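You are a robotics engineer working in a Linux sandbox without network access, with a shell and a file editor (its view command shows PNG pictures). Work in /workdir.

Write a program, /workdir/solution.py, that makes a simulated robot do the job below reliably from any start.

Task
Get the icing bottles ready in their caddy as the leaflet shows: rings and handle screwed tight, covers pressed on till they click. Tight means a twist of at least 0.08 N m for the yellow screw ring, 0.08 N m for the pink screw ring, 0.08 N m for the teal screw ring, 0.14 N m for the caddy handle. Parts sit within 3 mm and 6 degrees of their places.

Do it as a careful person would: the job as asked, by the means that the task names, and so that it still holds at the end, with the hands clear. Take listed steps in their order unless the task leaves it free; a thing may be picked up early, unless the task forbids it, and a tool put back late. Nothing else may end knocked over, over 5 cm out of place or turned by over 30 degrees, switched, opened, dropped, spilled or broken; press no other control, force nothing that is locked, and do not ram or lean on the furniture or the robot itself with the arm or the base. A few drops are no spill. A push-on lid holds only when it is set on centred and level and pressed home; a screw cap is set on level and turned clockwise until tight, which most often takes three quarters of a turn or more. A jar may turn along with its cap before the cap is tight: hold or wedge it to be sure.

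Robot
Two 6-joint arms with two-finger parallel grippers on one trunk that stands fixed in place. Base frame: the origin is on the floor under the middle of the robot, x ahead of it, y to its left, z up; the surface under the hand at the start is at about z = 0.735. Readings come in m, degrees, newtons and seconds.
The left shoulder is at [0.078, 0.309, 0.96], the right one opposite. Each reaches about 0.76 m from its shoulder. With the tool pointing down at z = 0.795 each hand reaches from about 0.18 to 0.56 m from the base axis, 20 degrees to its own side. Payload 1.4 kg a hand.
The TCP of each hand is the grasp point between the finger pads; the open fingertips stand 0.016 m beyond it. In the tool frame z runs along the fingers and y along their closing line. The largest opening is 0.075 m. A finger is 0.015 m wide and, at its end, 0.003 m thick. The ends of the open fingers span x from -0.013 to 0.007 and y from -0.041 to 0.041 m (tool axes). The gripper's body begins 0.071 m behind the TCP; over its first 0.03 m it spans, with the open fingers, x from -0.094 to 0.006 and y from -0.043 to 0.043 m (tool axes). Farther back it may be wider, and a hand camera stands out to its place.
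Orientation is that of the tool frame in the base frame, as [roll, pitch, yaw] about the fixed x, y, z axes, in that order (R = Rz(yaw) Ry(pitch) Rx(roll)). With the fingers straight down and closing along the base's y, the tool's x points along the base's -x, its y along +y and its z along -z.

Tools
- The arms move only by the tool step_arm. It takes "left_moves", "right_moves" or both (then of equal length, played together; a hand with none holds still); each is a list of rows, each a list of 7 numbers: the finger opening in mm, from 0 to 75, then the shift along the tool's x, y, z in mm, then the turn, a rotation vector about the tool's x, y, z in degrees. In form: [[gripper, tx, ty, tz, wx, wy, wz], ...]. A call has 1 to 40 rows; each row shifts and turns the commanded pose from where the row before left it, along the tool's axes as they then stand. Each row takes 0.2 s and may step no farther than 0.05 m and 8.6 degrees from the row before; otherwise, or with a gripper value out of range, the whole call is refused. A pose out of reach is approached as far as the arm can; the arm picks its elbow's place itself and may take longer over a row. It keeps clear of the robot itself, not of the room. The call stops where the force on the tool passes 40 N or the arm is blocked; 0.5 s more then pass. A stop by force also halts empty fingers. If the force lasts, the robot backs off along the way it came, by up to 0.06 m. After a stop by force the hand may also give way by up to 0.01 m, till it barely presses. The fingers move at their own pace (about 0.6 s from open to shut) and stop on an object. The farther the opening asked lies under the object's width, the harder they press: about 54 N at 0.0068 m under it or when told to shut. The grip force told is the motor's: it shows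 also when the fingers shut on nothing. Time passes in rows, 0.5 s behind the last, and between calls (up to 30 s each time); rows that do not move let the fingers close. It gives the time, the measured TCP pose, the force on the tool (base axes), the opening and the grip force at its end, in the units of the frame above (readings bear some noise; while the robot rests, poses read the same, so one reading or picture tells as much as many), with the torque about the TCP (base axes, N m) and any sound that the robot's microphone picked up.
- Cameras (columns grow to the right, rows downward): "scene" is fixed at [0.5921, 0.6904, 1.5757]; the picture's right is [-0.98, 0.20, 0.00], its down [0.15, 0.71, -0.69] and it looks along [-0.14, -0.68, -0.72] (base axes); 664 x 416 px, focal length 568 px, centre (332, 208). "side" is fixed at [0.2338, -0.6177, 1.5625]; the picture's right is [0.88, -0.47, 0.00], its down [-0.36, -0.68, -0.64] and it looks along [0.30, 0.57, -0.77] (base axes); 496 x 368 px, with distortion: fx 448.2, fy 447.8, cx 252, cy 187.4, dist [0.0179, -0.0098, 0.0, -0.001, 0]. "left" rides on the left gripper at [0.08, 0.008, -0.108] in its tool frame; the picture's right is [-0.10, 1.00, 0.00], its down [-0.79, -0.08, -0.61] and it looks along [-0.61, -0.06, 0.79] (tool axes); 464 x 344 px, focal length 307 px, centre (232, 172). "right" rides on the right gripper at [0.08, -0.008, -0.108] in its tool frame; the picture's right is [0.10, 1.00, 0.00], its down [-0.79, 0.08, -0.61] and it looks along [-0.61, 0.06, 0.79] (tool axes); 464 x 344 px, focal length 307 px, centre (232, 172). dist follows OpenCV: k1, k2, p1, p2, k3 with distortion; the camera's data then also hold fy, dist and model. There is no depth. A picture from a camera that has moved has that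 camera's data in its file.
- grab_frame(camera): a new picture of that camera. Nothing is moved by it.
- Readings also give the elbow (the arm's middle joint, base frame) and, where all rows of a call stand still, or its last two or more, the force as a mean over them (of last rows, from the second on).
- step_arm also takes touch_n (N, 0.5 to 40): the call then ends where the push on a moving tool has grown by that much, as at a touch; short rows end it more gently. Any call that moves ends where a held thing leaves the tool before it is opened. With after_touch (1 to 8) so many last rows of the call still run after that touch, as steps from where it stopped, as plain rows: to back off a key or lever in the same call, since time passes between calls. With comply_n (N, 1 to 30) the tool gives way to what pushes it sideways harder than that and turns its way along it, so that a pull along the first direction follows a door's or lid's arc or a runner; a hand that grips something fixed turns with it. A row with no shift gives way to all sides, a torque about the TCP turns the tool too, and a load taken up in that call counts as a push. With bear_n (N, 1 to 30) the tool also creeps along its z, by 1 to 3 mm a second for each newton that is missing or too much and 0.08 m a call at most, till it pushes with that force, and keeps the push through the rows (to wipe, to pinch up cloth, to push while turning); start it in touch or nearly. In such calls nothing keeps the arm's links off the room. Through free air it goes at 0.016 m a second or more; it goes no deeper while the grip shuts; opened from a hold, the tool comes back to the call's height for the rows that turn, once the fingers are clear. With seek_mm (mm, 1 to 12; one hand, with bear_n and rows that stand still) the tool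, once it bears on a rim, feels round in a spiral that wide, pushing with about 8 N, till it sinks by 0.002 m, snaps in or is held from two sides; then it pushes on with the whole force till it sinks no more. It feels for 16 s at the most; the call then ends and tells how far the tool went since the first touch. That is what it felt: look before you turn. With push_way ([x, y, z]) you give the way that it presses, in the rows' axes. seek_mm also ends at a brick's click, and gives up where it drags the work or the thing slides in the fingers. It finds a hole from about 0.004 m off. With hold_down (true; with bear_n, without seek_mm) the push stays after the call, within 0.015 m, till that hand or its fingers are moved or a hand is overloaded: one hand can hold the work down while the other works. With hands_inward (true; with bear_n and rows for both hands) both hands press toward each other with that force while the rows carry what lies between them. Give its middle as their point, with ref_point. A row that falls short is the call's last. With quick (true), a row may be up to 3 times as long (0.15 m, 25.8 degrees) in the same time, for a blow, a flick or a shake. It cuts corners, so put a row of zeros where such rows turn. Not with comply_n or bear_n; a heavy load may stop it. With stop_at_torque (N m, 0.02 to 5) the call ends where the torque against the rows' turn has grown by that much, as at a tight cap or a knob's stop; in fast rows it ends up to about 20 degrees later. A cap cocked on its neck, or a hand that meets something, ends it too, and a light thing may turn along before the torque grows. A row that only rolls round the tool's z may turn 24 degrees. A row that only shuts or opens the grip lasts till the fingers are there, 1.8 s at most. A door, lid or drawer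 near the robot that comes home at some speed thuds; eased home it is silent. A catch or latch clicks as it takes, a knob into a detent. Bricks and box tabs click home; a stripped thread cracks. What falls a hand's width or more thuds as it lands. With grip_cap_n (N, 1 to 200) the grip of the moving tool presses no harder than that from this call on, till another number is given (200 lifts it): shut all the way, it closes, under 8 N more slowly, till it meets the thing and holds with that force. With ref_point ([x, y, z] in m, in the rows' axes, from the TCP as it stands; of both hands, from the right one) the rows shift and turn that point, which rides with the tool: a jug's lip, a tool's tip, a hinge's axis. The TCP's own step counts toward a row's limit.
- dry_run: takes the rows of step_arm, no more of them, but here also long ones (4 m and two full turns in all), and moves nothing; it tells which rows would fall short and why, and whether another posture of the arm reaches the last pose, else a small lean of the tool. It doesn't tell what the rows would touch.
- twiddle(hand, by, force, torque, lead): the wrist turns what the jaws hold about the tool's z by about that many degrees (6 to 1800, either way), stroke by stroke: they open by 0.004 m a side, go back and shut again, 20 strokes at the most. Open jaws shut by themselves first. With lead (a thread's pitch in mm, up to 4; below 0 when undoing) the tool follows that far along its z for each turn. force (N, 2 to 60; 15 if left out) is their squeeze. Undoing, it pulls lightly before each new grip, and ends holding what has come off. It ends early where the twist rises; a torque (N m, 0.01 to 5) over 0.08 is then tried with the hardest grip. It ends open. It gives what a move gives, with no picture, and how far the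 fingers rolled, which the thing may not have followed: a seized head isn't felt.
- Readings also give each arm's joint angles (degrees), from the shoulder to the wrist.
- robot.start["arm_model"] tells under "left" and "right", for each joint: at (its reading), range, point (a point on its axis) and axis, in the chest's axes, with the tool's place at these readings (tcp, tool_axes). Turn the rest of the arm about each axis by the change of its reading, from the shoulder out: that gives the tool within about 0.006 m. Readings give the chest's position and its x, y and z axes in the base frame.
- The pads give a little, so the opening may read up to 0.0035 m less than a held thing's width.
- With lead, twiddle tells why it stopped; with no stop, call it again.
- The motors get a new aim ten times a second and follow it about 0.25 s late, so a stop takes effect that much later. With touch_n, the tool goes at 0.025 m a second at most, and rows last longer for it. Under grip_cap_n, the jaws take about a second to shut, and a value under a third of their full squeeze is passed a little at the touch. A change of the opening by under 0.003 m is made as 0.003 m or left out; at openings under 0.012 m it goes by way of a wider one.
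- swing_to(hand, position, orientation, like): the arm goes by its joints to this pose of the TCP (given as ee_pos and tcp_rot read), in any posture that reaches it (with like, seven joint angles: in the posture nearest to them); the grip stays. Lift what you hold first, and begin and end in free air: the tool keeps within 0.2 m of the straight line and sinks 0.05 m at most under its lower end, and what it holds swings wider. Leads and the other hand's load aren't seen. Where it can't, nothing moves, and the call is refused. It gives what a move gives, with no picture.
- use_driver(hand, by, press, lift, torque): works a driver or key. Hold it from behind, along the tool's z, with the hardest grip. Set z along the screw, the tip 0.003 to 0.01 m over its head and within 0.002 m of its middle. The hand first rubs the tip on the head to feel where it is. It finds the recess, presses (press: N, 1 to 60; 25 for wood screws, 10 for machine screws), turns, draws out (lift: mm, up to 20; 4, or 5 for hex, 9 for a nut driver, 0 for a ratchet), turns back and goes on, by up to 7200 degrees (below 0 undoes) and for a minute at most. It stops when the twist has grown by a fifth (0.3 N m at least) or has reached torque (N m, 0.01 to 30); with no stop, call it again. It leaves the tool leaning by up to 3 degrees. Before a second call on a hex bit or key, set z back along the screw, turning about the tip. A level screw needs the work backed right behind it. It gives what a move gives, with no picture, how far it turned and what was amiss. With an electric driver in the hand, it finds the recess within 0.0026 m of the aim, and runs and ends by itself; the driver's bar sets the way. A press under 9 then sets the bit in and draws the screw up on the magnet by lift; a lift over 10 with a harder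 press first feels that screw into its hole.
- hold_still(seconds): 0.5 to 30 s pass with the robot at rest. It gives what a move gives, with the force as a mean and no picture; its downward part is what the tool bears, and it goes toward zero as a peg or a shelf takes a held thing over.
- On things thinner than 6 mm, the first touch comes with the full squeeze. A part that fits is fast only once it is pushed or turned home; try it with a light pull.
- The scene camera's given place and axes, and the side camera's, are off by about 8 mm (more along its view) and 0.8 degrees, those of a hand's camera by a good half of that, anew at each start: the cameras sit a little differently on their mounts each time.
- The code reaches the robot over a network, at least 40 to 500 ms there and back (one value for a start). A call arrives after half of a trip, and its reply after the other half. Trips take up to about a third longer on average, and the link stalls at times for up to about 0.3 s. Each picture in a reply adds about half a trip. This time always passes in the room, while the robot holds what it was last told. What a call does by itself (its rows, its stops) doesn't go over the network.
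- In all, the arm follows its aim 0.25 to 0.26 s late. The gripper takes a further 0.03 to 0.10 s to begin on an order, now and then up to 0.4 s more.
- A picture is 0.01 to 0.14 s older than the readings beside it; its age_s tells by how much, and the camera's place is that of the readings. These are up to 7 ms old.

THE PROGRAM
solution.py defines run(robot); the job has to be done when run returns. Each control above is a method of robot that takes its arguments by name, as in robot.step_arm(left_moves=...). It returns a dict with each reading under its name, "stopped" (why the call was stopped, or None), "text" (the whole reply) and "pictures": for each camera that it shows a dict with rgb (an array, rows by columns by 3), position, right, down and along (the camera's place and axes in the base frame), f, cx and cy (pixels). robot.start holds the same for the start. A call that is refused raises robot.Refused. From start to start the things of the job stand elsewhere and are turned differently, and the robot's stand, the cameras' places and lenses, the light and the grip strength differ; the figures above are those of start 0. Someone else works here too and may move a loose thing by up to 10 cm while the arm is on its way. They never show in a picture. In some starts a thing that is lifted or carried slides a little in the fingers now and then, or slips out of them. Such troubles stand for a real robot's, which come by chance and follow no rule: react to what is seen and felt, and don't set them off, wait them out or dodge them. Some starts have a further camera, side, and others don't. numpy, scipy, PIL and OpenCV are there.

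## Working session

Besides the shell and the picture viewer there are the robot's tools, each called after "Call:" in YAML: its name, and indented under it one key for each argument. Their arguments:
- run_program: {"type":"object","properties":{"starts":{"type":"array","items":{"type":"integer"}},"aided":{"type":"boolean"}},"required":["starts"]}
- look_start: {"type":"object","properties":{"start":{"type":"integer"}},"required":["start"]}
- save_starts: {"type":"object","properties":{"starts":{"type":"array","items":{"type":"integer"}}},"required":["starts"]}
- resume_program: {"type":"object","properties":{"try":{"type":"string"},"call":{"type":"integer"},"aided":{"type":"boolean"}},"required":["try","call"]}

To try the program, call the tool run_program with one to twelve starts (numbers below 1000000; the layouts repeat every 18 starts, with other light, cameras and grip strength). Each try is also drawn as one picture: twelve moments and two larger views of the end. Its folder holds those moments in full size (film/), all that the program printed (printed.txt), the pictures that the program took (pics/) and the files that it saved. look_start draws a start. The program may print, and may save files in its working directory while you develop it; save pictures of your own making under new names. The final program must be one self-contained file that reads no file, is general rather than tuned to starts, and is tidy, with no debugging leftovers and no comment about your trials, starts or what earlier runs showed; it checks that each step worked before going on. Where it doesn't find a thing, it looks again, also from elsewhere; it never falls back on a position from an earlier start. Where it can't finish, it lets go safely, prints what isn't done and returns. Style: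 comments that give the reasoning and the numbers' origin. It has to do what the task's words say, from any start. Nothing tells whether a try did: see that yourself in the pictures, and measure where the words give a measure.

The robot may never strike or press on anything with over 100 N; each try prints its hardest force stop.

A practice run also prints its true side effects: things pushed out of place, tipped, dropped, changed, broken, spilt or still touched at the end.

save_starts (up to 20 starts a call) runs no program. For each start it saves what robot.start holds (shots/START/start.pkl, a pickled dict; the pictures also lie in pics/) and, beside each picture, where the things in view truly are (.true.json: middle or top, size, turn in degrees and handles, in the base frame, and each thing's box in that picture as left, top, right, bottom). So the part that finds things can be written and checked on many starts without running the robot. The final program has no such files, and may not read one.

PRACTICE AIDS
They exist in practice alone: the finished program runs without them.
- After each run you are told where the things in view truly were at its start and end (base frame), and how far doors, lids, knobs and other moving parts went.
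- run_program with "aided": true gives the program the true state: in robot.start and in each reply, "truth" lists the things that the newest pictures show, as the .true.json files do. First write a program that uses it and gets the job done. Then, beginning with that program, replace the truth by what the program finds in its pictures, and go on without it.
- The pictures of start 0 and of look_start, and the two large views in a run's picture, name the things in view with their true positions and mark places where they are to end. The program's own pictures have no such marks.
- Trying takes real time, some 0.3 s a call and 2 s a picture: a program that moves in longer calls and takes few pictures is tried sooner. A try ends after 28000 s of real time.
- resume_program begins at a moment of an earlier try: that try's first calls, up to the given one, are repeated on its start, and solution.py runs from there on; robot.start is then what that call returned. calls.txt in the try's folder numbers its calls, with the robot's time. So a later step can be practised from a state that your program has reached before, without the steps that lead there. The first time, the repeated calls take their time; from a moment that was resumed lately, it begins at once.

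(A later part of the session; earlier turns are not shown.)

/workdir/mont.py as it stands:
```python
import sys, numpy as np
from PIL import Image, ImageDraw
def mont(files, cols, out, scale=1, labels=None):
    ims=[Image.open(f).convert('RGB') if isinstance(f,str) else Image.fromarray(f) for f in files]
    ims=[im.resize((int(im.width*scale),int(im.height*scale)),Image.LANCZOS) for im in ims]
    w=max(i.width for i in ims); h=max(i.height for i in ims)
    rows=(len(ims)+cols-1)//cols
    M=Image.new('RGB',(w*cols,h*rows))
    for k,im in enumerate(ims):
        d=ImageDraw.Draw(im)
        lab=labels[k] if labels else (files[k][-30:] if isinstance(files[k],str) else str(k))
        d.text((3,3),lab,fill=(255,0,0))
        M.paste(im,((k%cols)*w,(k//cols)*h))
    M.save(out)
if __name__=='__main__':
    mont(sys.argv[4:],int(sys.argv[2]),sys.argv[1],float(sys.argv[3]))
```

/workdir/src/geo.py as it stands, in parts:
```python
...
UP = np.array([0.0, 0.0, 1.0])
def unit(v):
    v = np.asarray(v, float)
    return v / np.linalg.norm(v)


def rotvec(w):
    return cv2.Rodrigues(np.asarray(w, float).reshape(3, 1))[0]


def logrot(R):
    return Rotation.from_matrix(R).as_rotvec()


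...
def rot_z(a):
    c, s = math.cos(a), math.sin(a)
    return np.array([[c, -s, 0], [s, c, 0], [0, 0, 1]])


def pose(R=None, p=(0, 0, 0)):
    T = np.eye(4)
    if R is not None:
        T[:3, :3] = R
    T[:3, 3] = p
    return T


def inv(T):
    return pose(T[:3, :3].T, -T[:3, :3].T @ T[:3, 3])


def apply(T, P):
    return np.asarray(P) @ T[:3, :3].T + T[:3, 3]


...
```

View /workdir/tmp/a.png

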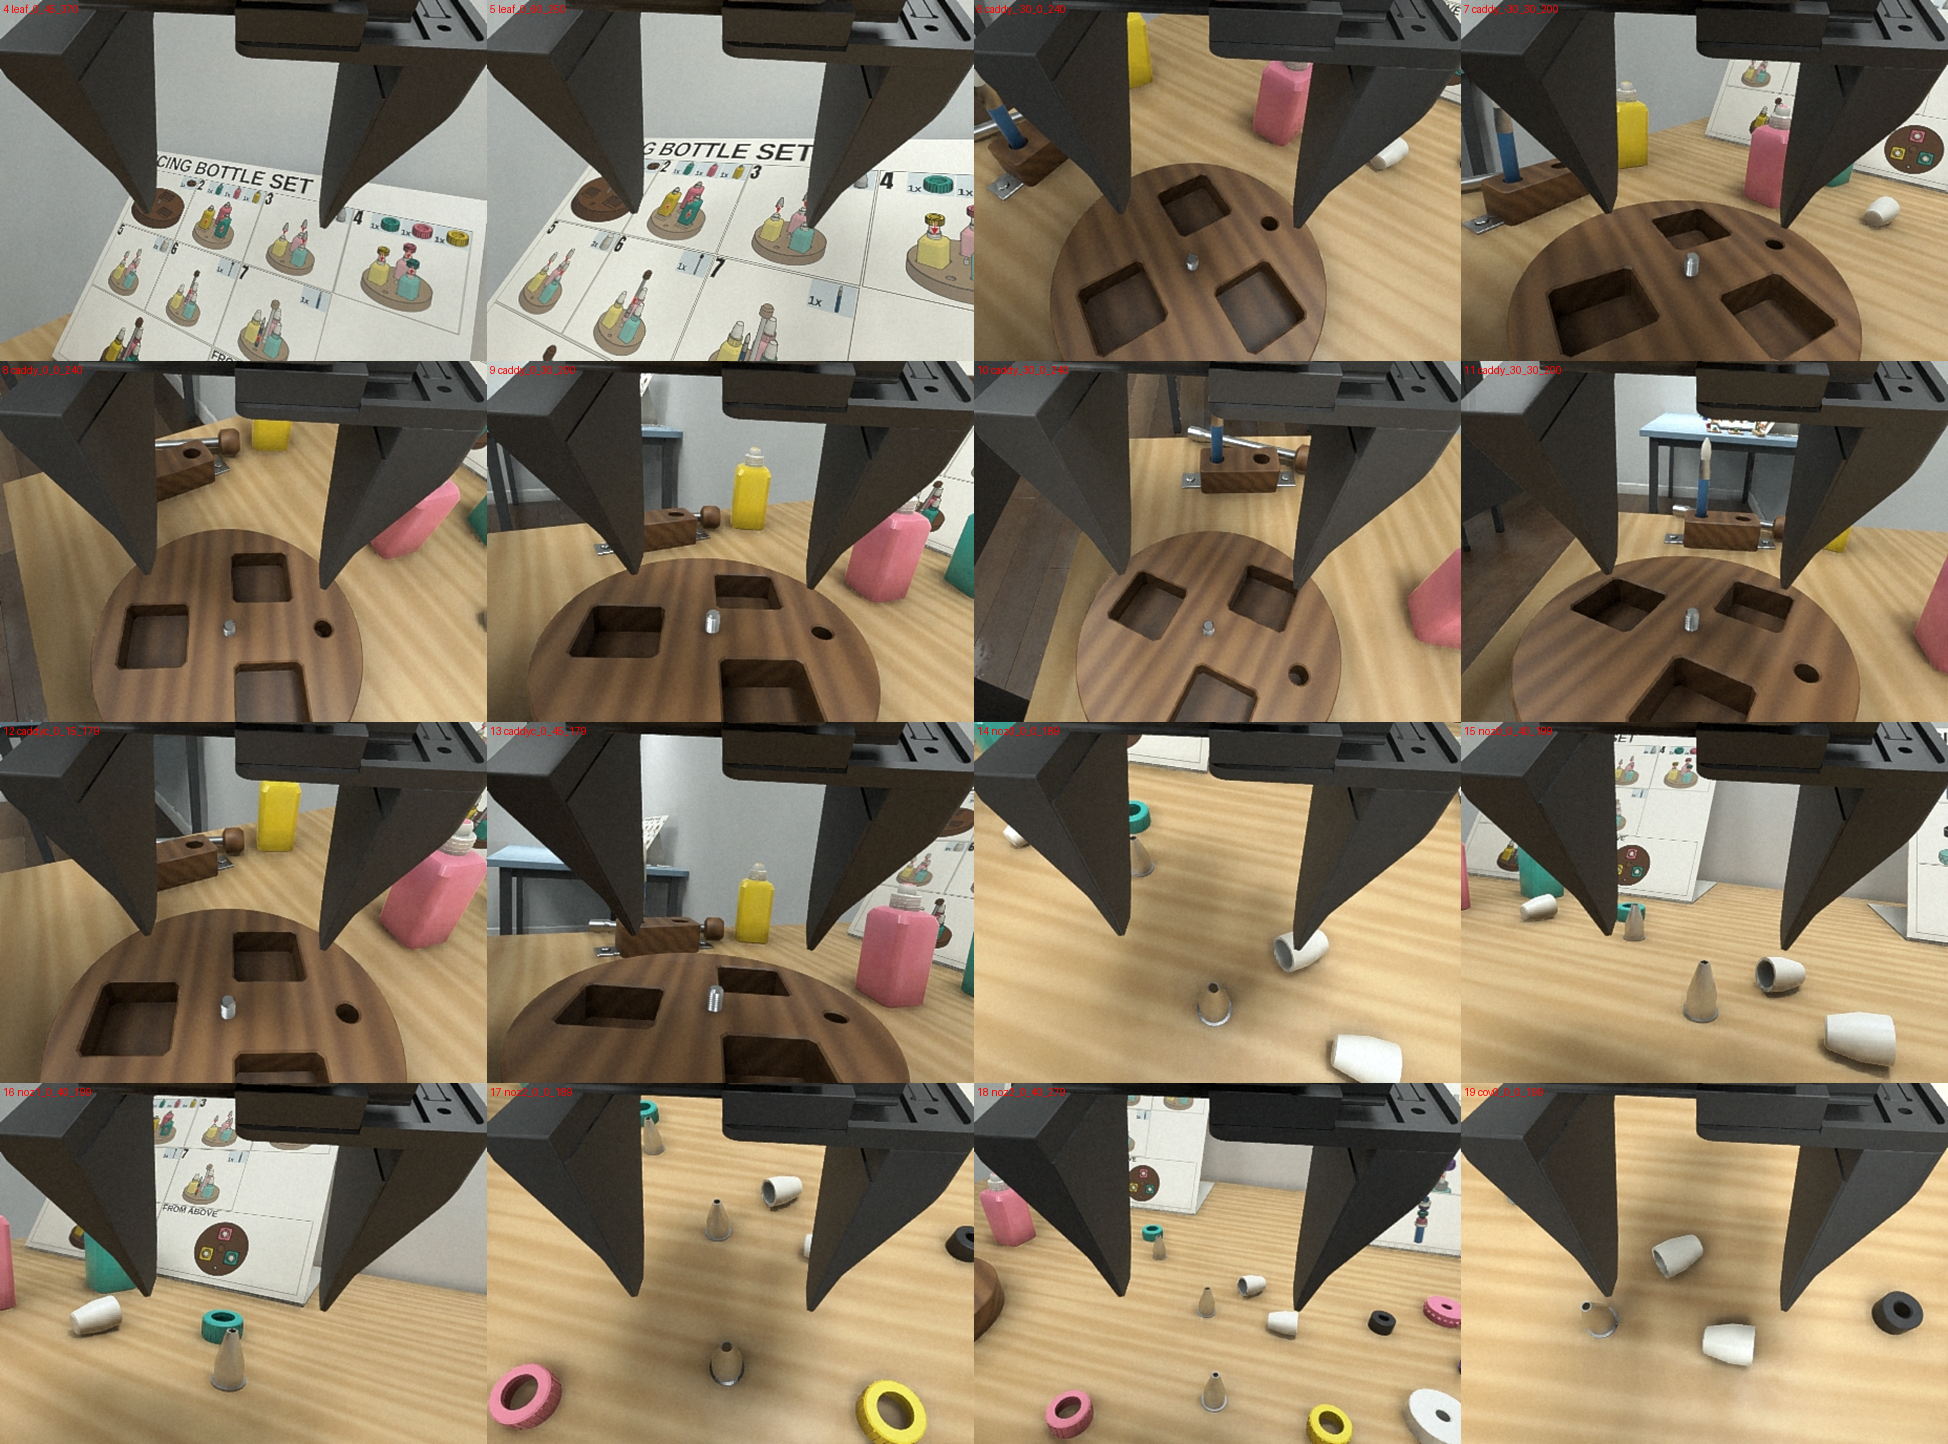

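View /workdir/tmp/b.png

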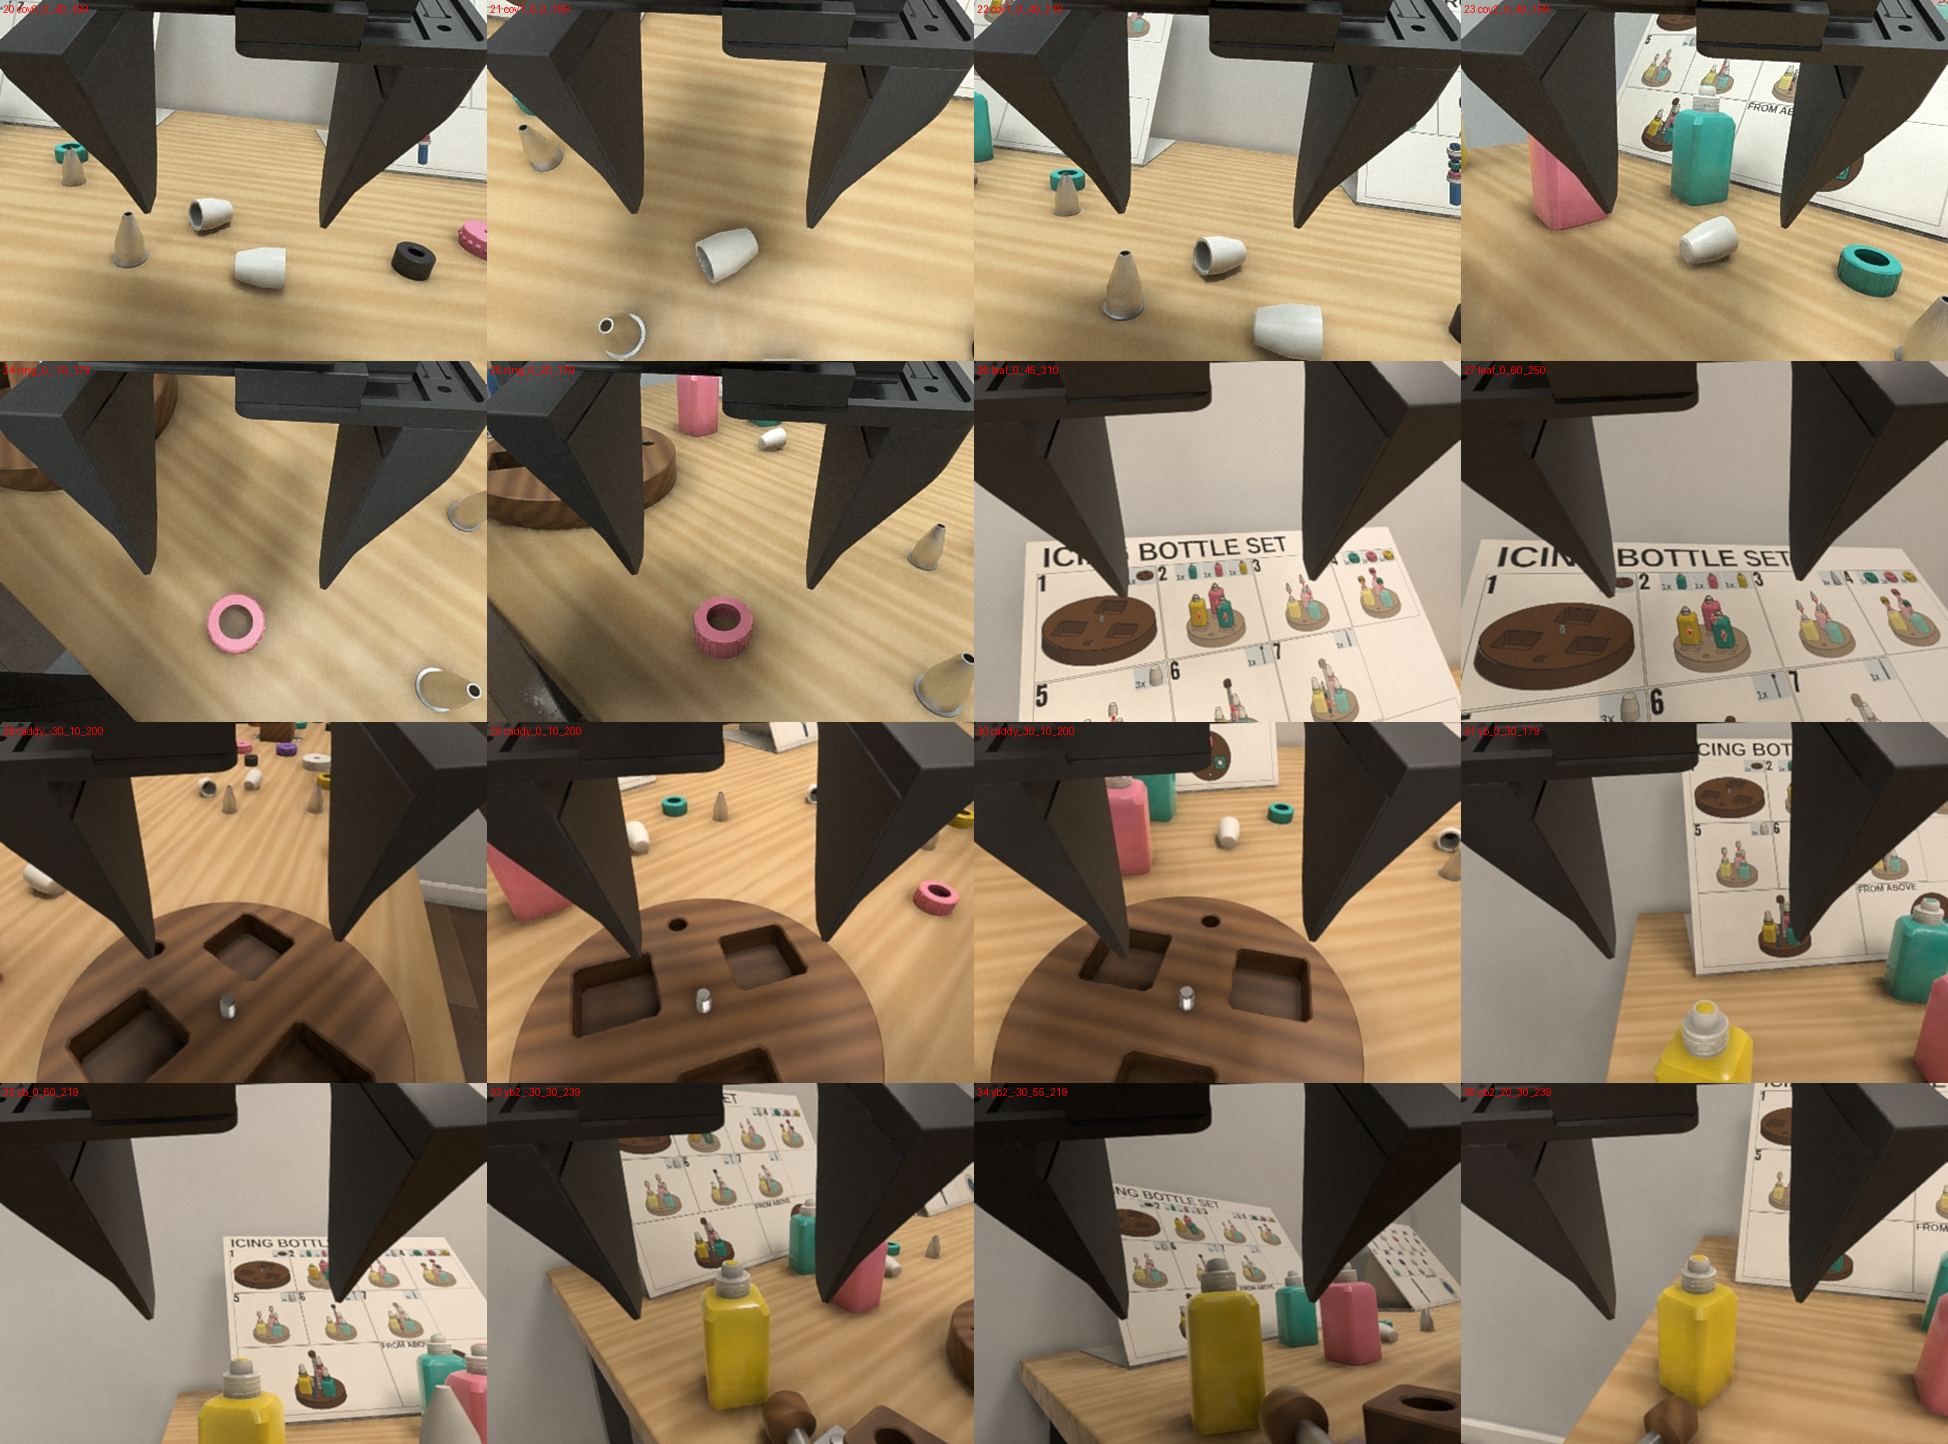

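```bash
cd /workdir; python3 - <<'E'
import pickle,sys
for s in (1,3):
  L=pickle.load(open(f'/workdir/runs/004_start{s}/log.pkl','rb'))
  for l in L:
    t=l[2]['text']
    extra=[x for x in t.split('\n') if not x.startswith(('time_s','left_','right_','chest','left joints','right joints'))]
    if extra: print(s,l[0],l[3][:3,3].round(3),extra)
E
```

```text
1 noz2_0_40_199 [ 0.267 -0.136  0.812] ["right hand out of reach, approached as far as the arm can: row 3 (row 3: the arm would meet the robot's body; short by 0.024 m and 0.0 degrees)"]
1 ring_0_45_189 [ 0.309 -0.215  0.795] ["right hand out of reach, approached as far as the arm can: row 3 (row 3: the arm would meet the robot's body; short by 0.026 m and 0.0 degrees)"]
1 brush_0_35_209 [0.279 0.298 0.843] ["left hand out of reach, approached as far as the arm can: row 1 (row 1: the arm would meet the robot's body; short by 0.032 m and 0.0 degrees)"]
1 hand [3.830e-01 1.000e-03 1.094e+00] ['right hand out of reach, approached as far as the arm can: row 4 (row 4: joint 4 at its end (1 is at the shoulder); short by 0.011 m and 5.0 degrees)']
3 yb2_-30_55_279 [0.251 0.31  0.815] ["left hand out of reach, approached as far as the arm can: row 2 (row 2: the arm would meet the robot's body; short by 0.028 m and 0.0 degrees)"]
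3 yb2_20_55_319 [0.154 0.205 0.818] ["left hand out of reach, approached as far as the arm can: row 1 (row 1: the arm would meet the robot's body; short by 0.016 m and 0.0 degrees)"]
3 brush_0_0_249 [0.297 0.3   0.905] ["left hand out of reach, approached as far as the arm can: row 1 (row 1: the arm would meet the robot's body; short by 0.005 m and 0.0 degrees)"]
3 brush_0_35_209 [0.279 0.298 0.843] ["left hand out of reach, approached as far as the arm can: row 1 (row 1: the arm would meet the robot's body; short by 0.032 m and 0.0 degrees)"]
3 hand [3.830e-01 1.000e-03 1.094e+00] ['right hand out of reach, approached as far as the arm can: row 1 (row 1: the arm would meet the other arm; short by 0.012 m and 6.0 degrees)']
```

View /workdir/tmp/c.png

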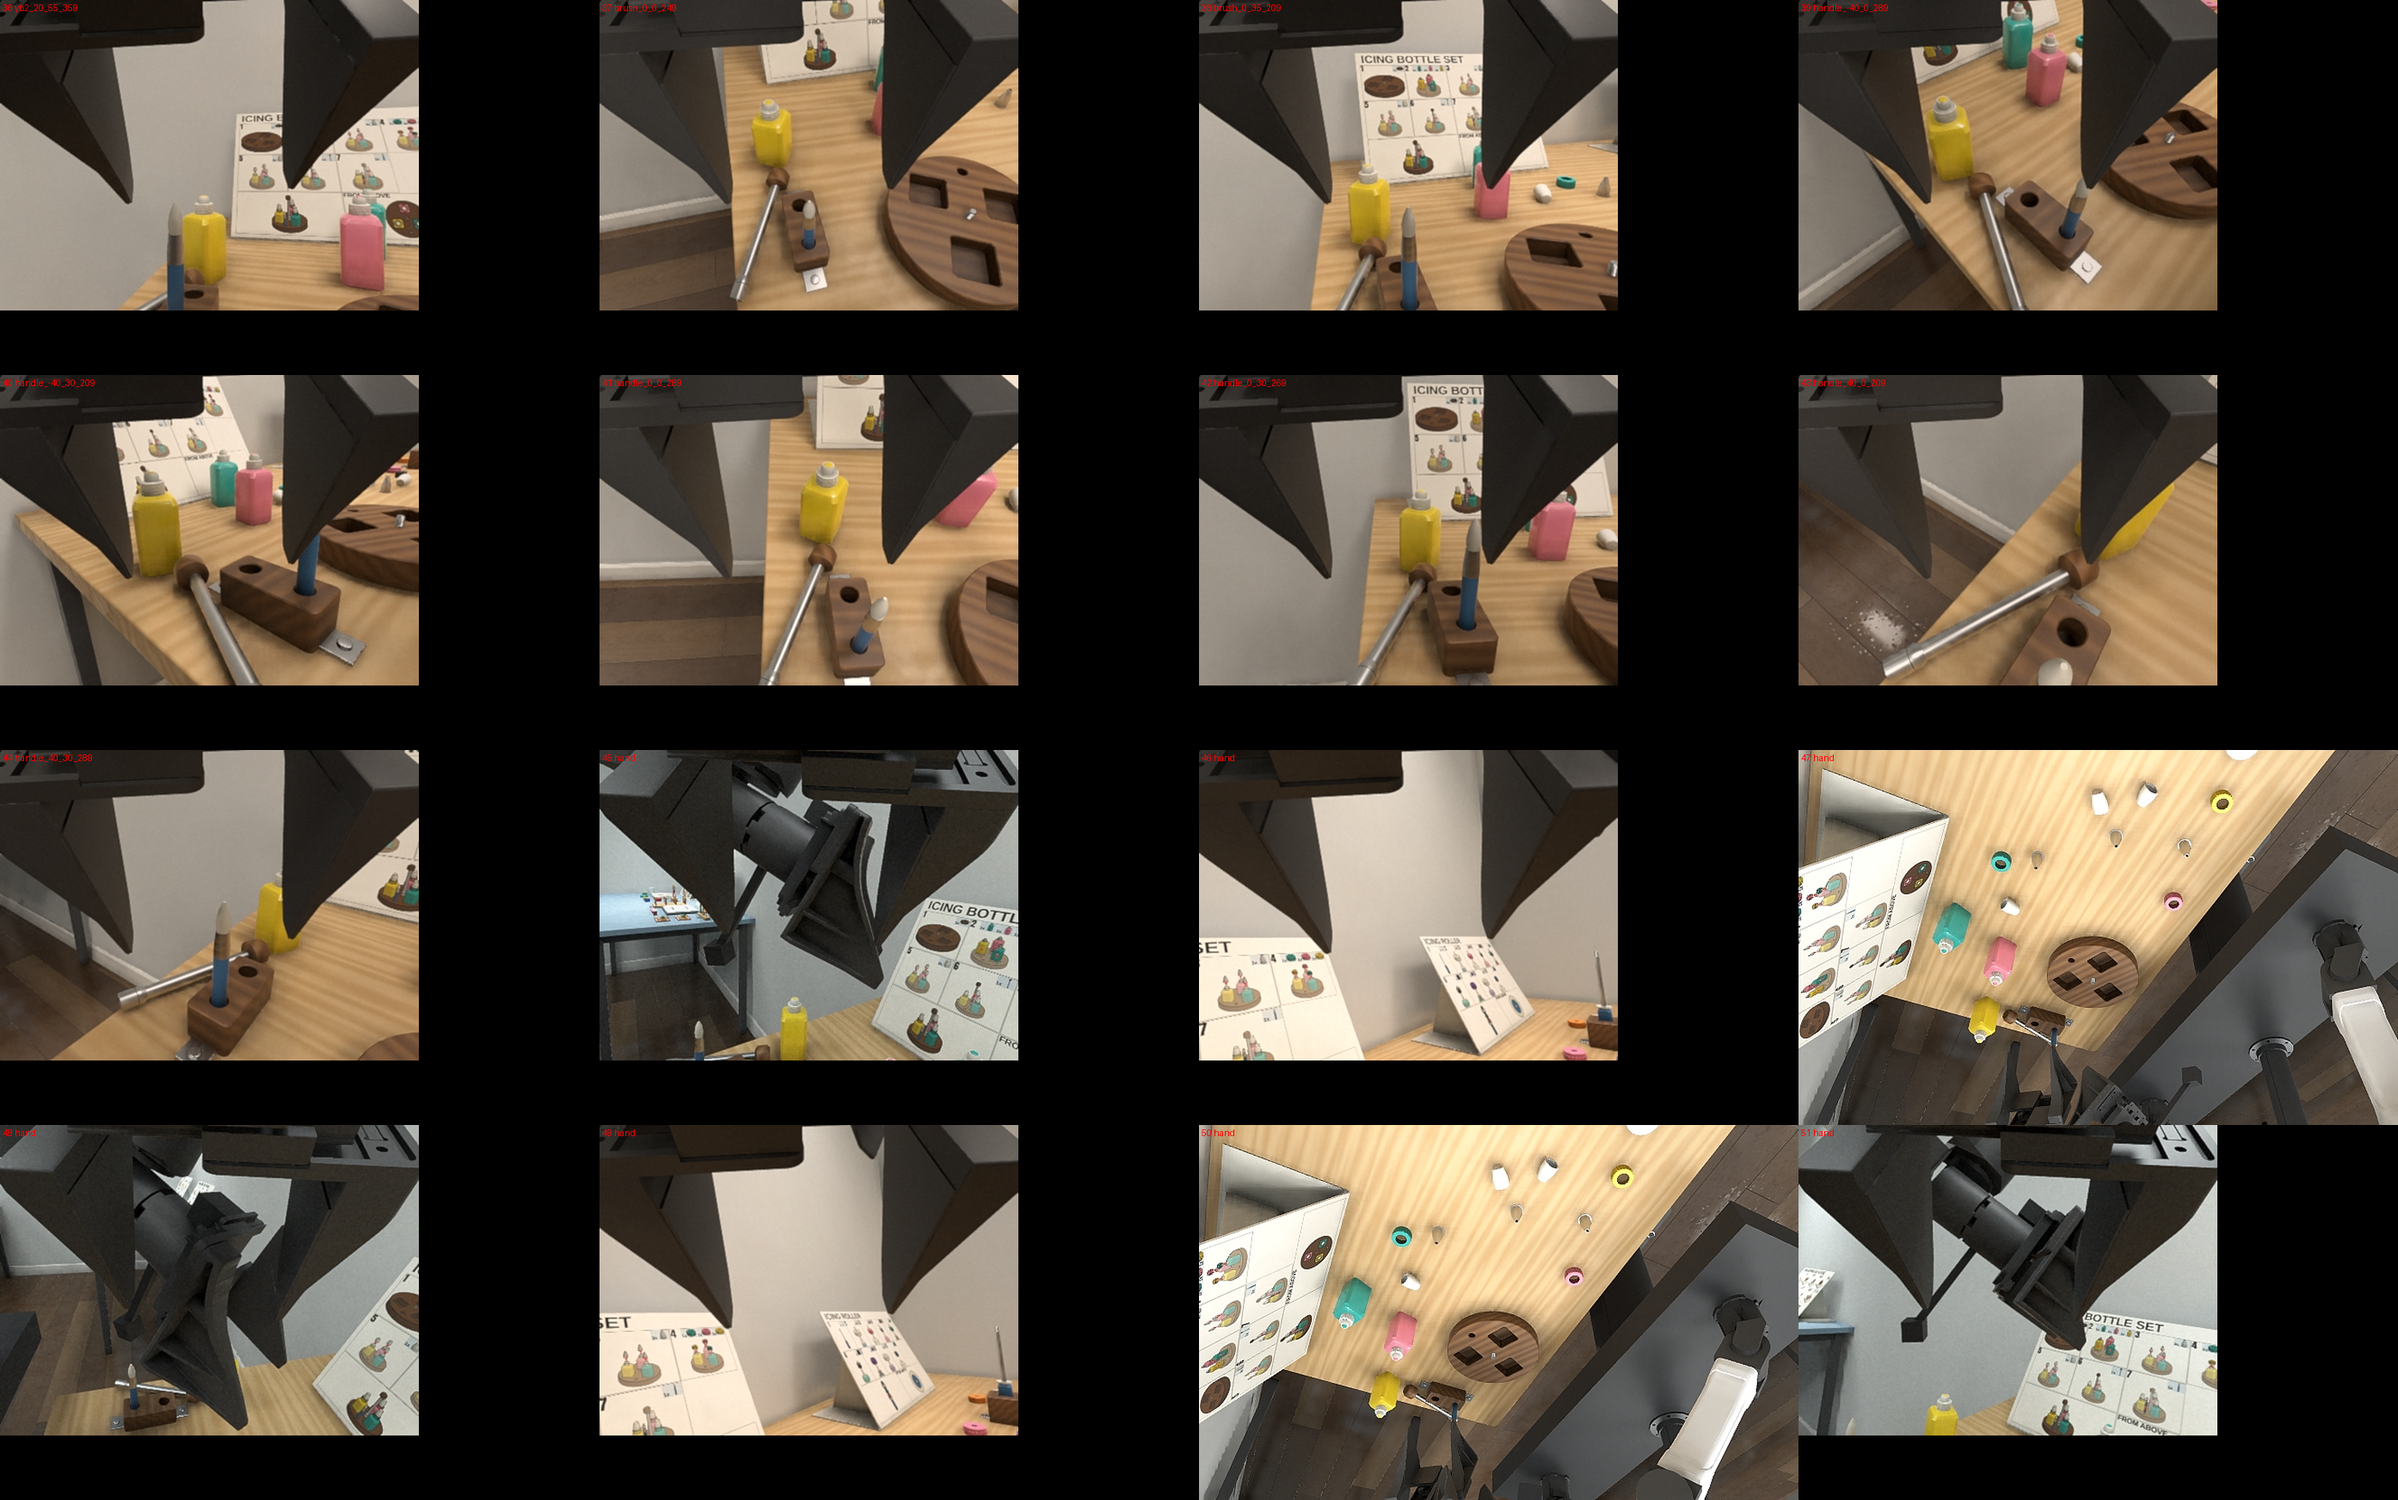

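```bash
cd /workdir; cat > zoom.py <<'E'
import pickle,cv2,numpy as np
from mont import mont
def load(run): return pickle.load(open(f'/workdir/runs/{run}/log.pkl','rb'))
def pic(l): return list(l[1]['pictures'].values())[0]
def crop(im,cx,cy,w,h,out=480):
    s=out/w
    M=np.array([[s,0,-(cx-w/2)*s],[0,s,-(cy-h/2)*s]])
    return cv2.warpAffine(np.ascontiguousarray(im),M,(out,int(h*s)),flags=cv2.INTER_CUBIC)
E
python3 - <<'E'
import sys; sys.path.insert(0,'/workdir')
from zoom import *
L=load('004_start12')
g=lambda i:pic(L[i])['rgb'][::-1,::-1]
gam=lambda im:(255*(im/255.)**0.6).astype('uint8')
ims=[gam(crop(g(12),125,285,130,130)),gam(crop(g(12),265,225,100,100)),crop(g(13),218,265,50,50),gam(crop(g(12),330,278,50,50)),
crop(g(31),232,295,90,90),crop(g(32),232,290,90,90),crop(g(34),230,190,90,90),crop(g(33),235,240,170,170),
crop(g(15),228,255,80,80),crop(g(21),128,315,60,60),crop(g(20),248,255,70,70),crop(g(22),235,245,70,70)]
mont(ims,4,'/workdir/tmp/a.png')
E
```

```text
(no output)
```

View /workdir/tmp/a.png

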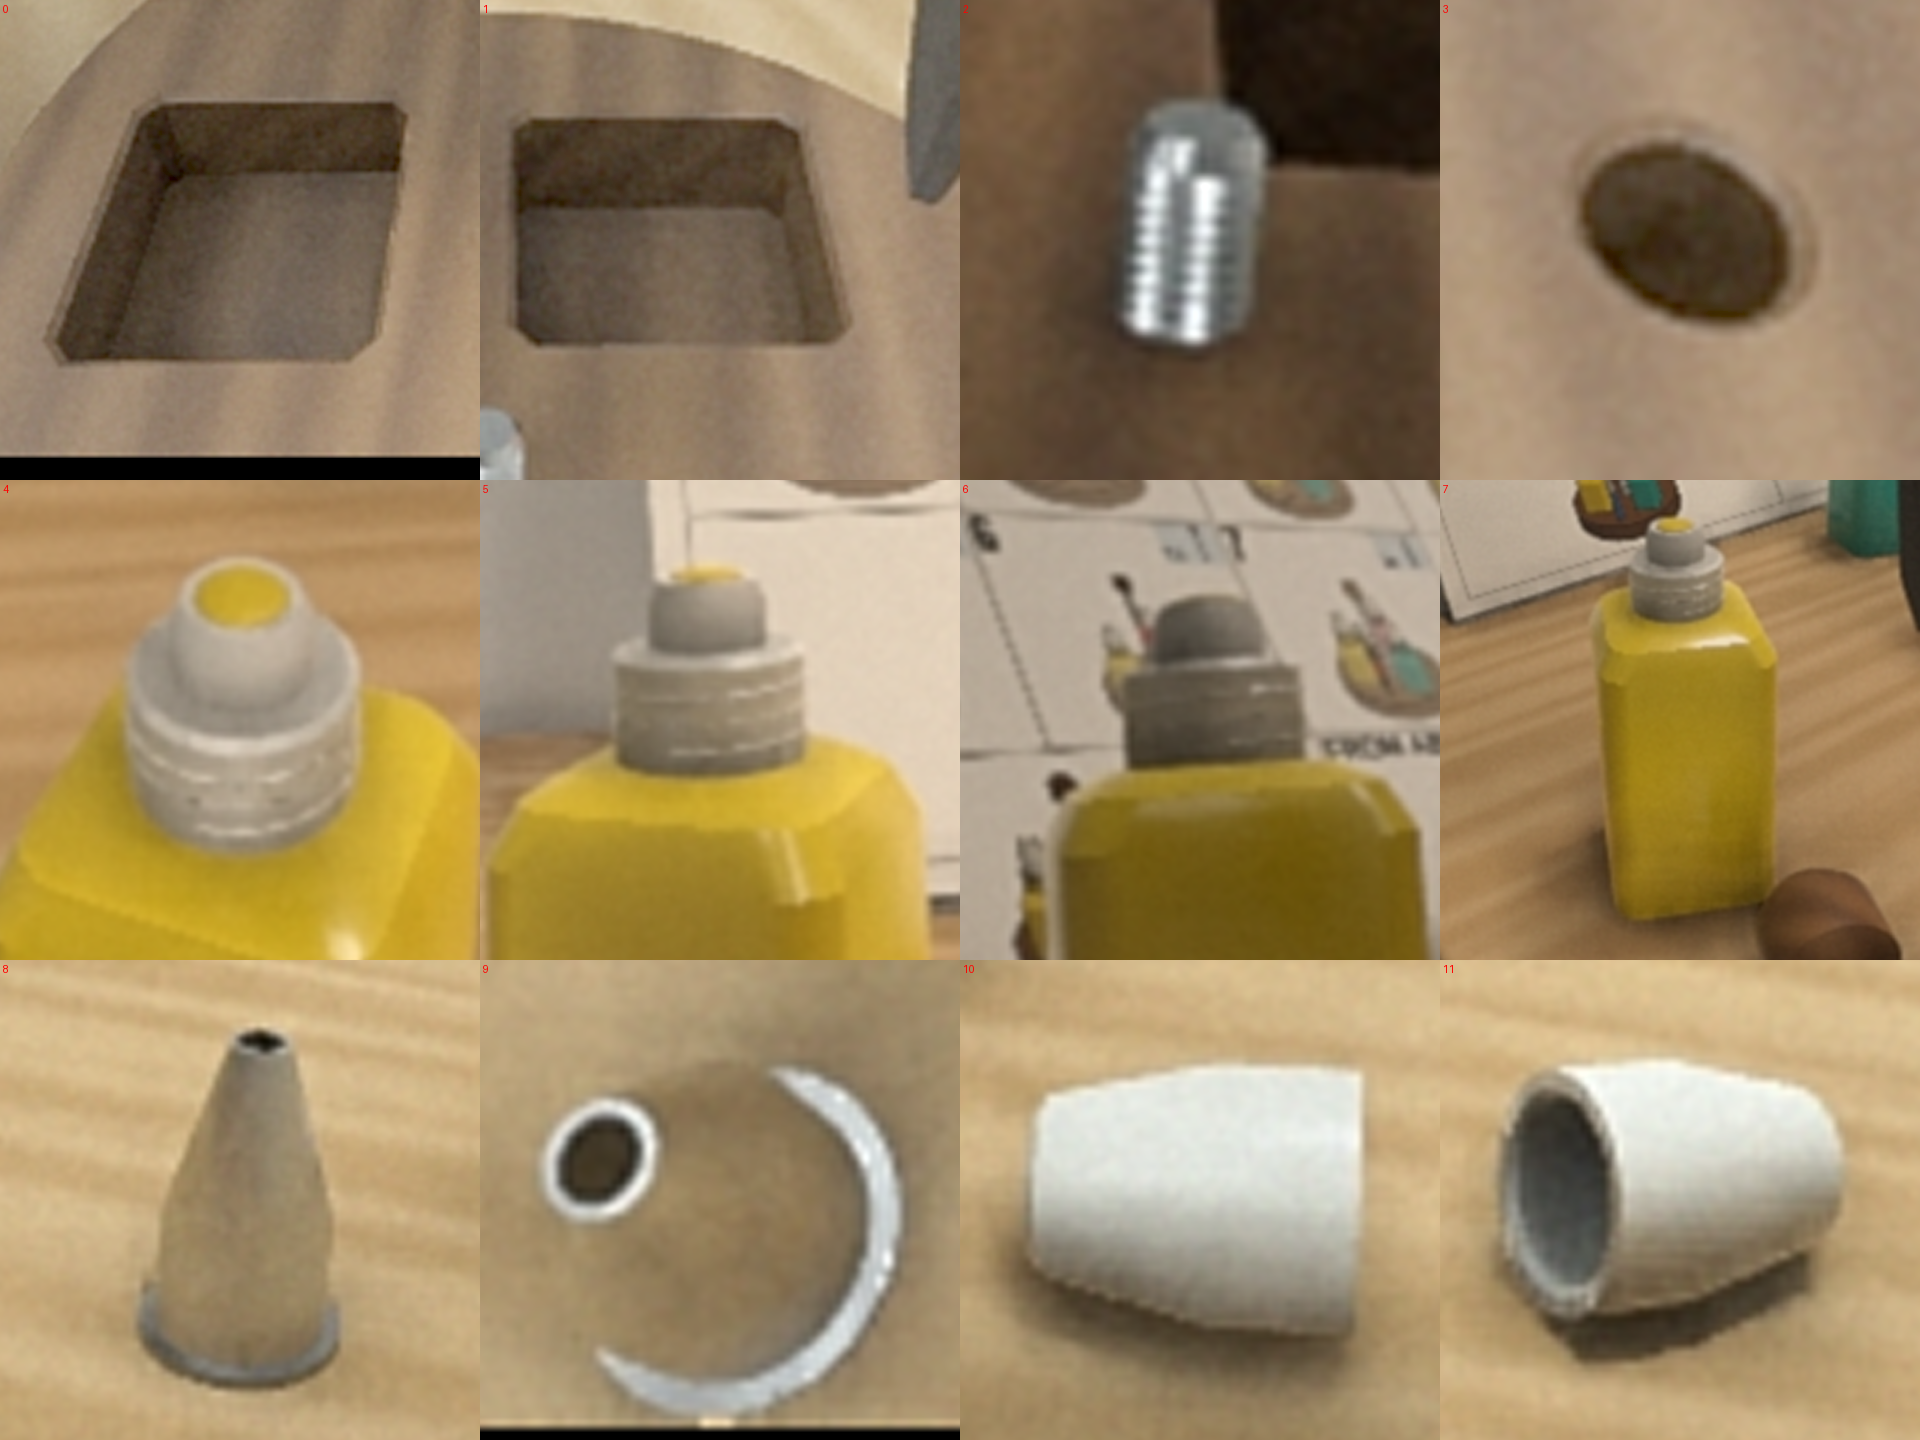

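```bash
cd /workdir
cat > src/fit0.py <<'E'
from scipy.spatial import ConvexHull
MM = 0.001
DEG = math.pi / 180


class Piece:
    """A convex bit of a part: a solid, or a flat loop such as a hole's rim."""
    def __init__(self, verts, look, facing=None):
        self.verts, self.look, self.facing = np.asarray(verts, float), look, facing
        self.mid = self.verts.mean(0)
        self.radius = np.linalg.norm(self.verts - self.mid, axis=1).max()
        self.planes = None
        if facing is None:
            self.planes = np.unique(ConvexHull(self.verts).equations.round(5), axis=0)


def lathe(profile, n=32, at=(0, 0)):
    a = np.arange(n) * 2 * math.pi / n
    return np.vstack([np.column_stack([at[0] + r * np.cos(a), at[1] + r * np.sin(a), np.full(n, z)]) for r, z in profile]) * MM


def octagons(profile, at=(0, 0)):
    out = []
    for half, cut, z in profile:
        out += [(at[0] + sx * a, at[1] + sy * b, z) for sx in (-1, 1) for sy in (-1, 1) for a, b in ((half, half - cut), (half - cut, half))]
    return np.array(out) * MM


class Frame:
    def __init__(self, local, parent=None, shape=(), mm=(0, 0, 0), deg=(0, 0, 0)):
        self.local, self.parent, self.shape = local.copy(), parent, shape
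        self.expect(mm, deg)

    def expect(self, mm, deg):
        self.prior = self.local.copy()
        self.sigma = np.r_[np.broadcast_to(mm, 3) * MM, np.broadcast_to(deg, 3) * DEG]

    @property
    def T(self):
        return self.local if self.parent is None else self.parent.T @ self.local

    def chain(self):
        return [self] + (self.parent.chain() if self.parent else [])


class Picture:
    def __init__(self, data, frame, gain=(1, 1, 1)):
        self.frame = frame
        self.f, self.fy = data["f"], data.get("fy", data["f"])
        self.c = np.array([data["cx"], data["cy"]]) - 0.5
        self.dist = data.get("dist")
        self.raw = np.asarray(data["rgb"])
        self.rgb = cv2.GaussianBlur(self.raw.astype(np.float32) * np.float32(gain), (0, 0), 0.6)
        self.h, self.w = self.rgb.shape[:2]
        self.hiders = []

    def project(self, P):
        Q = apply(inv(self.frame.T), P)
        xy = Q[..., :2] / np.maximum(Q[..., 2:], 1e-3)
        if self.dist is not None:
            k1, k2, p1, p2, k3 = self.dist
            x, y = xy[..., :1], xy[..., 1:]
            r2 = np.minimum(x * x + y * y, 1.0)
            xy = xy * (1 + r2 * (k1 + r2 * (k2 + r2 * k3))) + np.concatenate([2 * p1 * x * y + p2 * (r2 + 2 * x * x), 2 * p2 * x * y + p1 * (r2 + 2 * y * y)], -1)
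        return xy * (self.f, self.fy) + self.c, Q[..., 2]

    def ray(self, uv):
        xy = (np.asarray(uv, float) - self.c) / (self.f, self.fy)
        return np.concatenate([xy, np.ones(xy.shape[:-1] + (1,))], -1) @ self.frame.T[:3, :3].T

    def on_level(self, uv, z):
        d, o = self.ray(uv), self.frame.T[:3, 3]
        return o + d * ((z - o[2]) / d[..., 2:])

    def sample(self, uv, image=None):
        uv = uv.astype(np.float32)
        return cv2.remap(self.rgb if image is None else image, uv[..., 0], uv[..., 1], cv2.INTER_LINEAR, borderMode=cv2.BORDER_REPLICATE)


def hidden_by(piece, eye, P, grow):
    """Which of the sight lines from eye to P (in the piece's frame) pass through the piece."""
    d = P - eye
    length = np.linalg.norm(d, axis=1)
    d = d / length[:, None]
    t = np.clip(d @ (piece.mid - eye), 0, length)
    near = np.linalg.norm(eye + d * t[:, None] - piece.mid, axis=1) < piece.radius + grow
    out = np.zeros(len(P), bool)
    if near.any():
        n = piece.planes[:, :3]
        gap = n @ eye + piece.planes[:, 3] - grow
        slope = d[near] @ n.T
        t = -gap / np.where(np.abs(slope) < 1e-9, 1e-9, slope)
        enter = np.where(slope < 0, t, 0).max(1).clip(0)
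        leave = np.where(slope >= 0, t, np.inf).min(1)
        out[near] = enter < np.minimum(leave, length[near] - 1 * MM - 3 * max(grow, 0))
    return out


def outline(pic, body, others=(), spacing=2.0):
    """Visible outline points of a body: in its own frame, with outward picture normals and piece numbers."""
    T, eye = body.T, pic.frame.T[:3, 3]
    eye_b = apply(inv(T), eye)
    P, N, K = [np.zeros((0, 3))], [np.zeros((0, 2))], [np.zeros(0, int)]
    for k, piece in enumerate(body.shape):
        if piece.look is None or piece.facing is not None and unit(eye_b - piece.mid) @ piece.facing < 0.15:
            continue
        uv, depth = pic.project(apply(T, piece.verts))
        if depth.min() < 0.01:
            continue
        a = cv2.convexHull(uv.astype(np.float32), returnPoints=False).ravel()
        b = np.roll(a, -1)
        e = uv[b] - uv[a]
        length = np.linalg.norm(e, axis=1) + 1e-9
        run = np.r_[0, np.cumsum(length)]
        s = np.arange(spacing / 2, run[-1], max(spacing, run[-1] / 160))
        i = np.searchsorted(run, s) - 1
        t = ((s - run[i]) / length[i])[:, None]
        P.append(piece.verts[a[i]] * (1 - t) + piece.verts[b[i]] * t)
        N.append(np.column_stack([e[i, 1], -e[i, 0]]) / length[i, None])
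        K.append(np.full(len(s), k))
    P, N, K = np.vstack(P), np.vstack(N), np.concatenate(K)
    uv, _ = pic.project(apply(T, P))
    keep = (uv > 3).all(1) & (uv < (pic.w - 4, pic.h - 4)).all(1)
    P, N, K = P[keep], N[keep], K[keep]
    for other in [body] + [o for o in list(others) + pic.hiders if o is not body]:
        M = inv(other.T)
        for k, piece in enumerate(other.shape):
            if piece.planes is not None and len(P):
                own = other is body
                hid = hidden_by(piece, apply(M, eye), apply(M @ T, P), -0.1 * MM if own else 1.2 * MM)
                keep = ~hid | (K == k) if own else ~hid
                P, N, K = P[keep], N[keep], K[keep]
    return P, N, K


STEP = 0.5


def edge_scores(pic, body, uv, N, K, reach):
    s = np.arange(-reach - 2.5, reach + 2.6, STEP)
    line = uv[:, None] + N[:, None] * s[None, :, None]
    side = np.column_stack([N[:, 1], -N[:, 0]])[:, None]
    c = sum(pic.sample(line + side * k) for k in (-1, 0, 1)) / 3
    d = (c[:, 2:] - c[:, :-2])[:, 4:-4] 
    level = c.mean(2)[:, 5:-5] + 40
    g = np.linalg.norm(d, axis=2) / level
    looks = np.array([body.shape[k].look for k in K])
    w = np.ones_like(g)
    w[(looks == "dark")[:, None] & (d.sum(2) < 0)] = 0
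    return s[5:-5], g, w


def fit(pairs, others=(), reaches=(10, 6, 3, 2), noise=0.6):
    frames = []
    for pic, body in pairs:
        frames += [f for f in pic.frame.chain() + body.chain() if f.sigma.any() and f not in frames]
    n = 6 * len(frames)
    sigma = np.concatenate([f.sigma for f in frames]) if frames else np.zeros(0)
    for reach in reaches:
        found = []
        for pic, body in pairs:
            P, N, K = outline(pic, body, others)
            if len(P) < 3:
                found.append(None)
                continue
            uv, _ = pic.project(apply(body.T, P))
            s, g, w = edge_scores(pic, body, uv, N, K, reach + 1)
            peak = (g[:, 1:-1] >= g[:, :-2]) & (g[:, 1:-1] > g[:, 2:])
            bend = np.minimum(g[:, :-2] - 2 * g[:, 1:-1] + g[:, 2:], -1e-9)
            at = s[1:-1] + STEP * np.clip(0.5 * (g[:, :-2] - g[:, 2:]) / bend, -1, 1)
            score = peak * (w * g * g / (g * g + 0.07 ** 2) * (1 + np.minimum(g, 0.6)))[:, 1:-1]
            found.append((P, N, K, uv, at, score))
        for width in (reach * 0.6, reach * 0.4, reach * 0.3):
            H, rhs, stats = np.eye(n), np.zeros(n), []
            for (pic, body), item in zip(pairs, found):
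                if item is None:
                    stats.append(None)
                    continue
                P, N, K, uv0, at, score = item
                X = apply(body.T, P)
                uv, depth = pic.project(X)
                miss = at - ((uv - uv0) * N).sum(1)[:, None]
                like = score / (1 + (miss / max(width, 0.6)) ** 2) ** 2
                j = like.argmax(1)
                i = np.arange(len(j))
                r, w = miss[i, j], like[i, j]
                stats.append((uv, N, K, r, w, score[i, j]))
                xy = (uv - pic.c) / pic.f
                g = np.column_stack([N, -(N * xy).sum(1)]) * (pic.f / depth)[:, None] @ pic.frame.T[:3, :3].T
                J = np.zeros((len(X), n))
                for sign, chain in ((1, body.chain()), (-1, pic.frame.chain())):
                    for f in chain:
                        if f in frames:
                            k, T = 6 * frames.index(f), f.T
                            J[:, k:k + 3] += sign * g @ T[:3, :3]
                            J[:, k + 3:k + 6] += sign * np.cross(X - T[:3, 3], g) @ T[:3, :3]
                J *= sigma
                w = w / (max(noise, width * 0.5) ** 2 * 4)
                H += J.T @ (J * w[:, None])
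                rhs += J.T @ (w * r)
            if not frames:
                continue
            off = np.concatenate([np.r_[D[:3, 3], logrot(D[:3, :3])] for D in (inv(f.prior) @ f.local for f in frames)])
            step = np.linalg.solve(H, rhs - off / np.where(sigma > 0, sigma, np.inf)) * sigma
            for k, f in enumerate(frames):
                f.local = f.local @ pose(rotvec(step[6 * k + 3:6 * k + 6]), step[6 * k:6 * k + 3])
    return stats
E
cat > dev.py <<'E'
import pickle,sys,json
def lib(*names):
    g={}
    for n in names: exec(compile(open('/workdir/src/%s.py'%n).read(),n,'exec'),g)
    return g
import numpy as np, cv2
from mont import mont
np.set_printoptions(precision=3,suppress=True,linewidth=170)
def load(run): return pickle.load(open(f'/workdir/runs/{run}/log.pkl','rb'))
def overlay(G,pic,bodies,others=(),box=None,out=640,flip=True,gamma=1.0):
    pts=[]
    for b in bodies:
        P,N,K=G['outline'](pic,b,others)
        if len(P): pts.append(pic.project(G['apply'](b.T,P))[0])
    pts=np.vstack(pts) if pts else np.zeros((0,2))
    if box is None: box=(0,0,pic.w,pic.h)
    if box=='auto':
        if len(pts)==0: box=(0,0,pic.w,pic.h)
        else:
            lo,hi=pts.min(0),pts.max(0); m=(lo+hi)/2; w=max(hi-lo)+24; box=(m[0]-w/2,m[1]-w/2,w,w)
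    s=out/box[2]
    M=np.array([[s,0,-box[0]*s],[0,s,-box[1]*s]])
    im=cv2.warpAffine(np.ascontiguousarray((255*(pic.raw/255.)**gamma).astype('uint8')),M,(out,int(box[3]*s)),flags=cv2.INTER_CUBIC)
    for p in pts:
        q=(p-box[:2])*s
        cv2.circle(im,(int(q[0]*16),int(q[1]*16)),14,(255,0,0),-1,cv2.LINE_AA,4)
    return np.ascontiguousarray(im[::-1,::-1]) if flip else im
E
cat > g1.py <<'E'
from dev import *
G=lib('geo','fit0'); globals().update(G)
def caddy_shape(p):
    R,H,pr,ph,pc,hy,hr=p[:7]
    S=[Piece(lathe([(R,0),(R,H)],96),'any')]
    for a in (90,210,330):
        S.append(Piece(octagons([(ph,pc,H)],(pr*math.cos(a*DEG),pr*math.sin(a*DEG))),'dark',UP))
    S.append(Piece(lathe([(hr,H)],24,(0,-hy)),'dark',UP))
    S.append(Piece(lathe([(4,H),(4,40),(3,42)],16),'any'))
    return S
def campose(d): return pose(np.column_stack([d['right'],d['down'],d['along']]),d['position'])
def ortho(T):
    u,_,v=np.linalg.svd(T[:3,:3]); return pose(u@v,T[:3,3])
if __name__=='__main__':
  L=load('004_start12')
  cad=Frame(pose(rot_z(63*DEG),(0.332,0.055,0.735)),shape=caddy_shape([95,28,52,23.5,3,66,6.5]))
  ims=[]
  for i in (6,8,10,12,28,29):
    d=list(L[i][1]['pictures'].values())[0]
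    pic=Picture(d,Frame(ortho(campose(d)),mm=15,deg=4))
    ims.append(overlay(G,pic,[cad]))
  mont(ims,3,'tmp/a.png')
E
python3 g1.py
```

```text
(no output)
```

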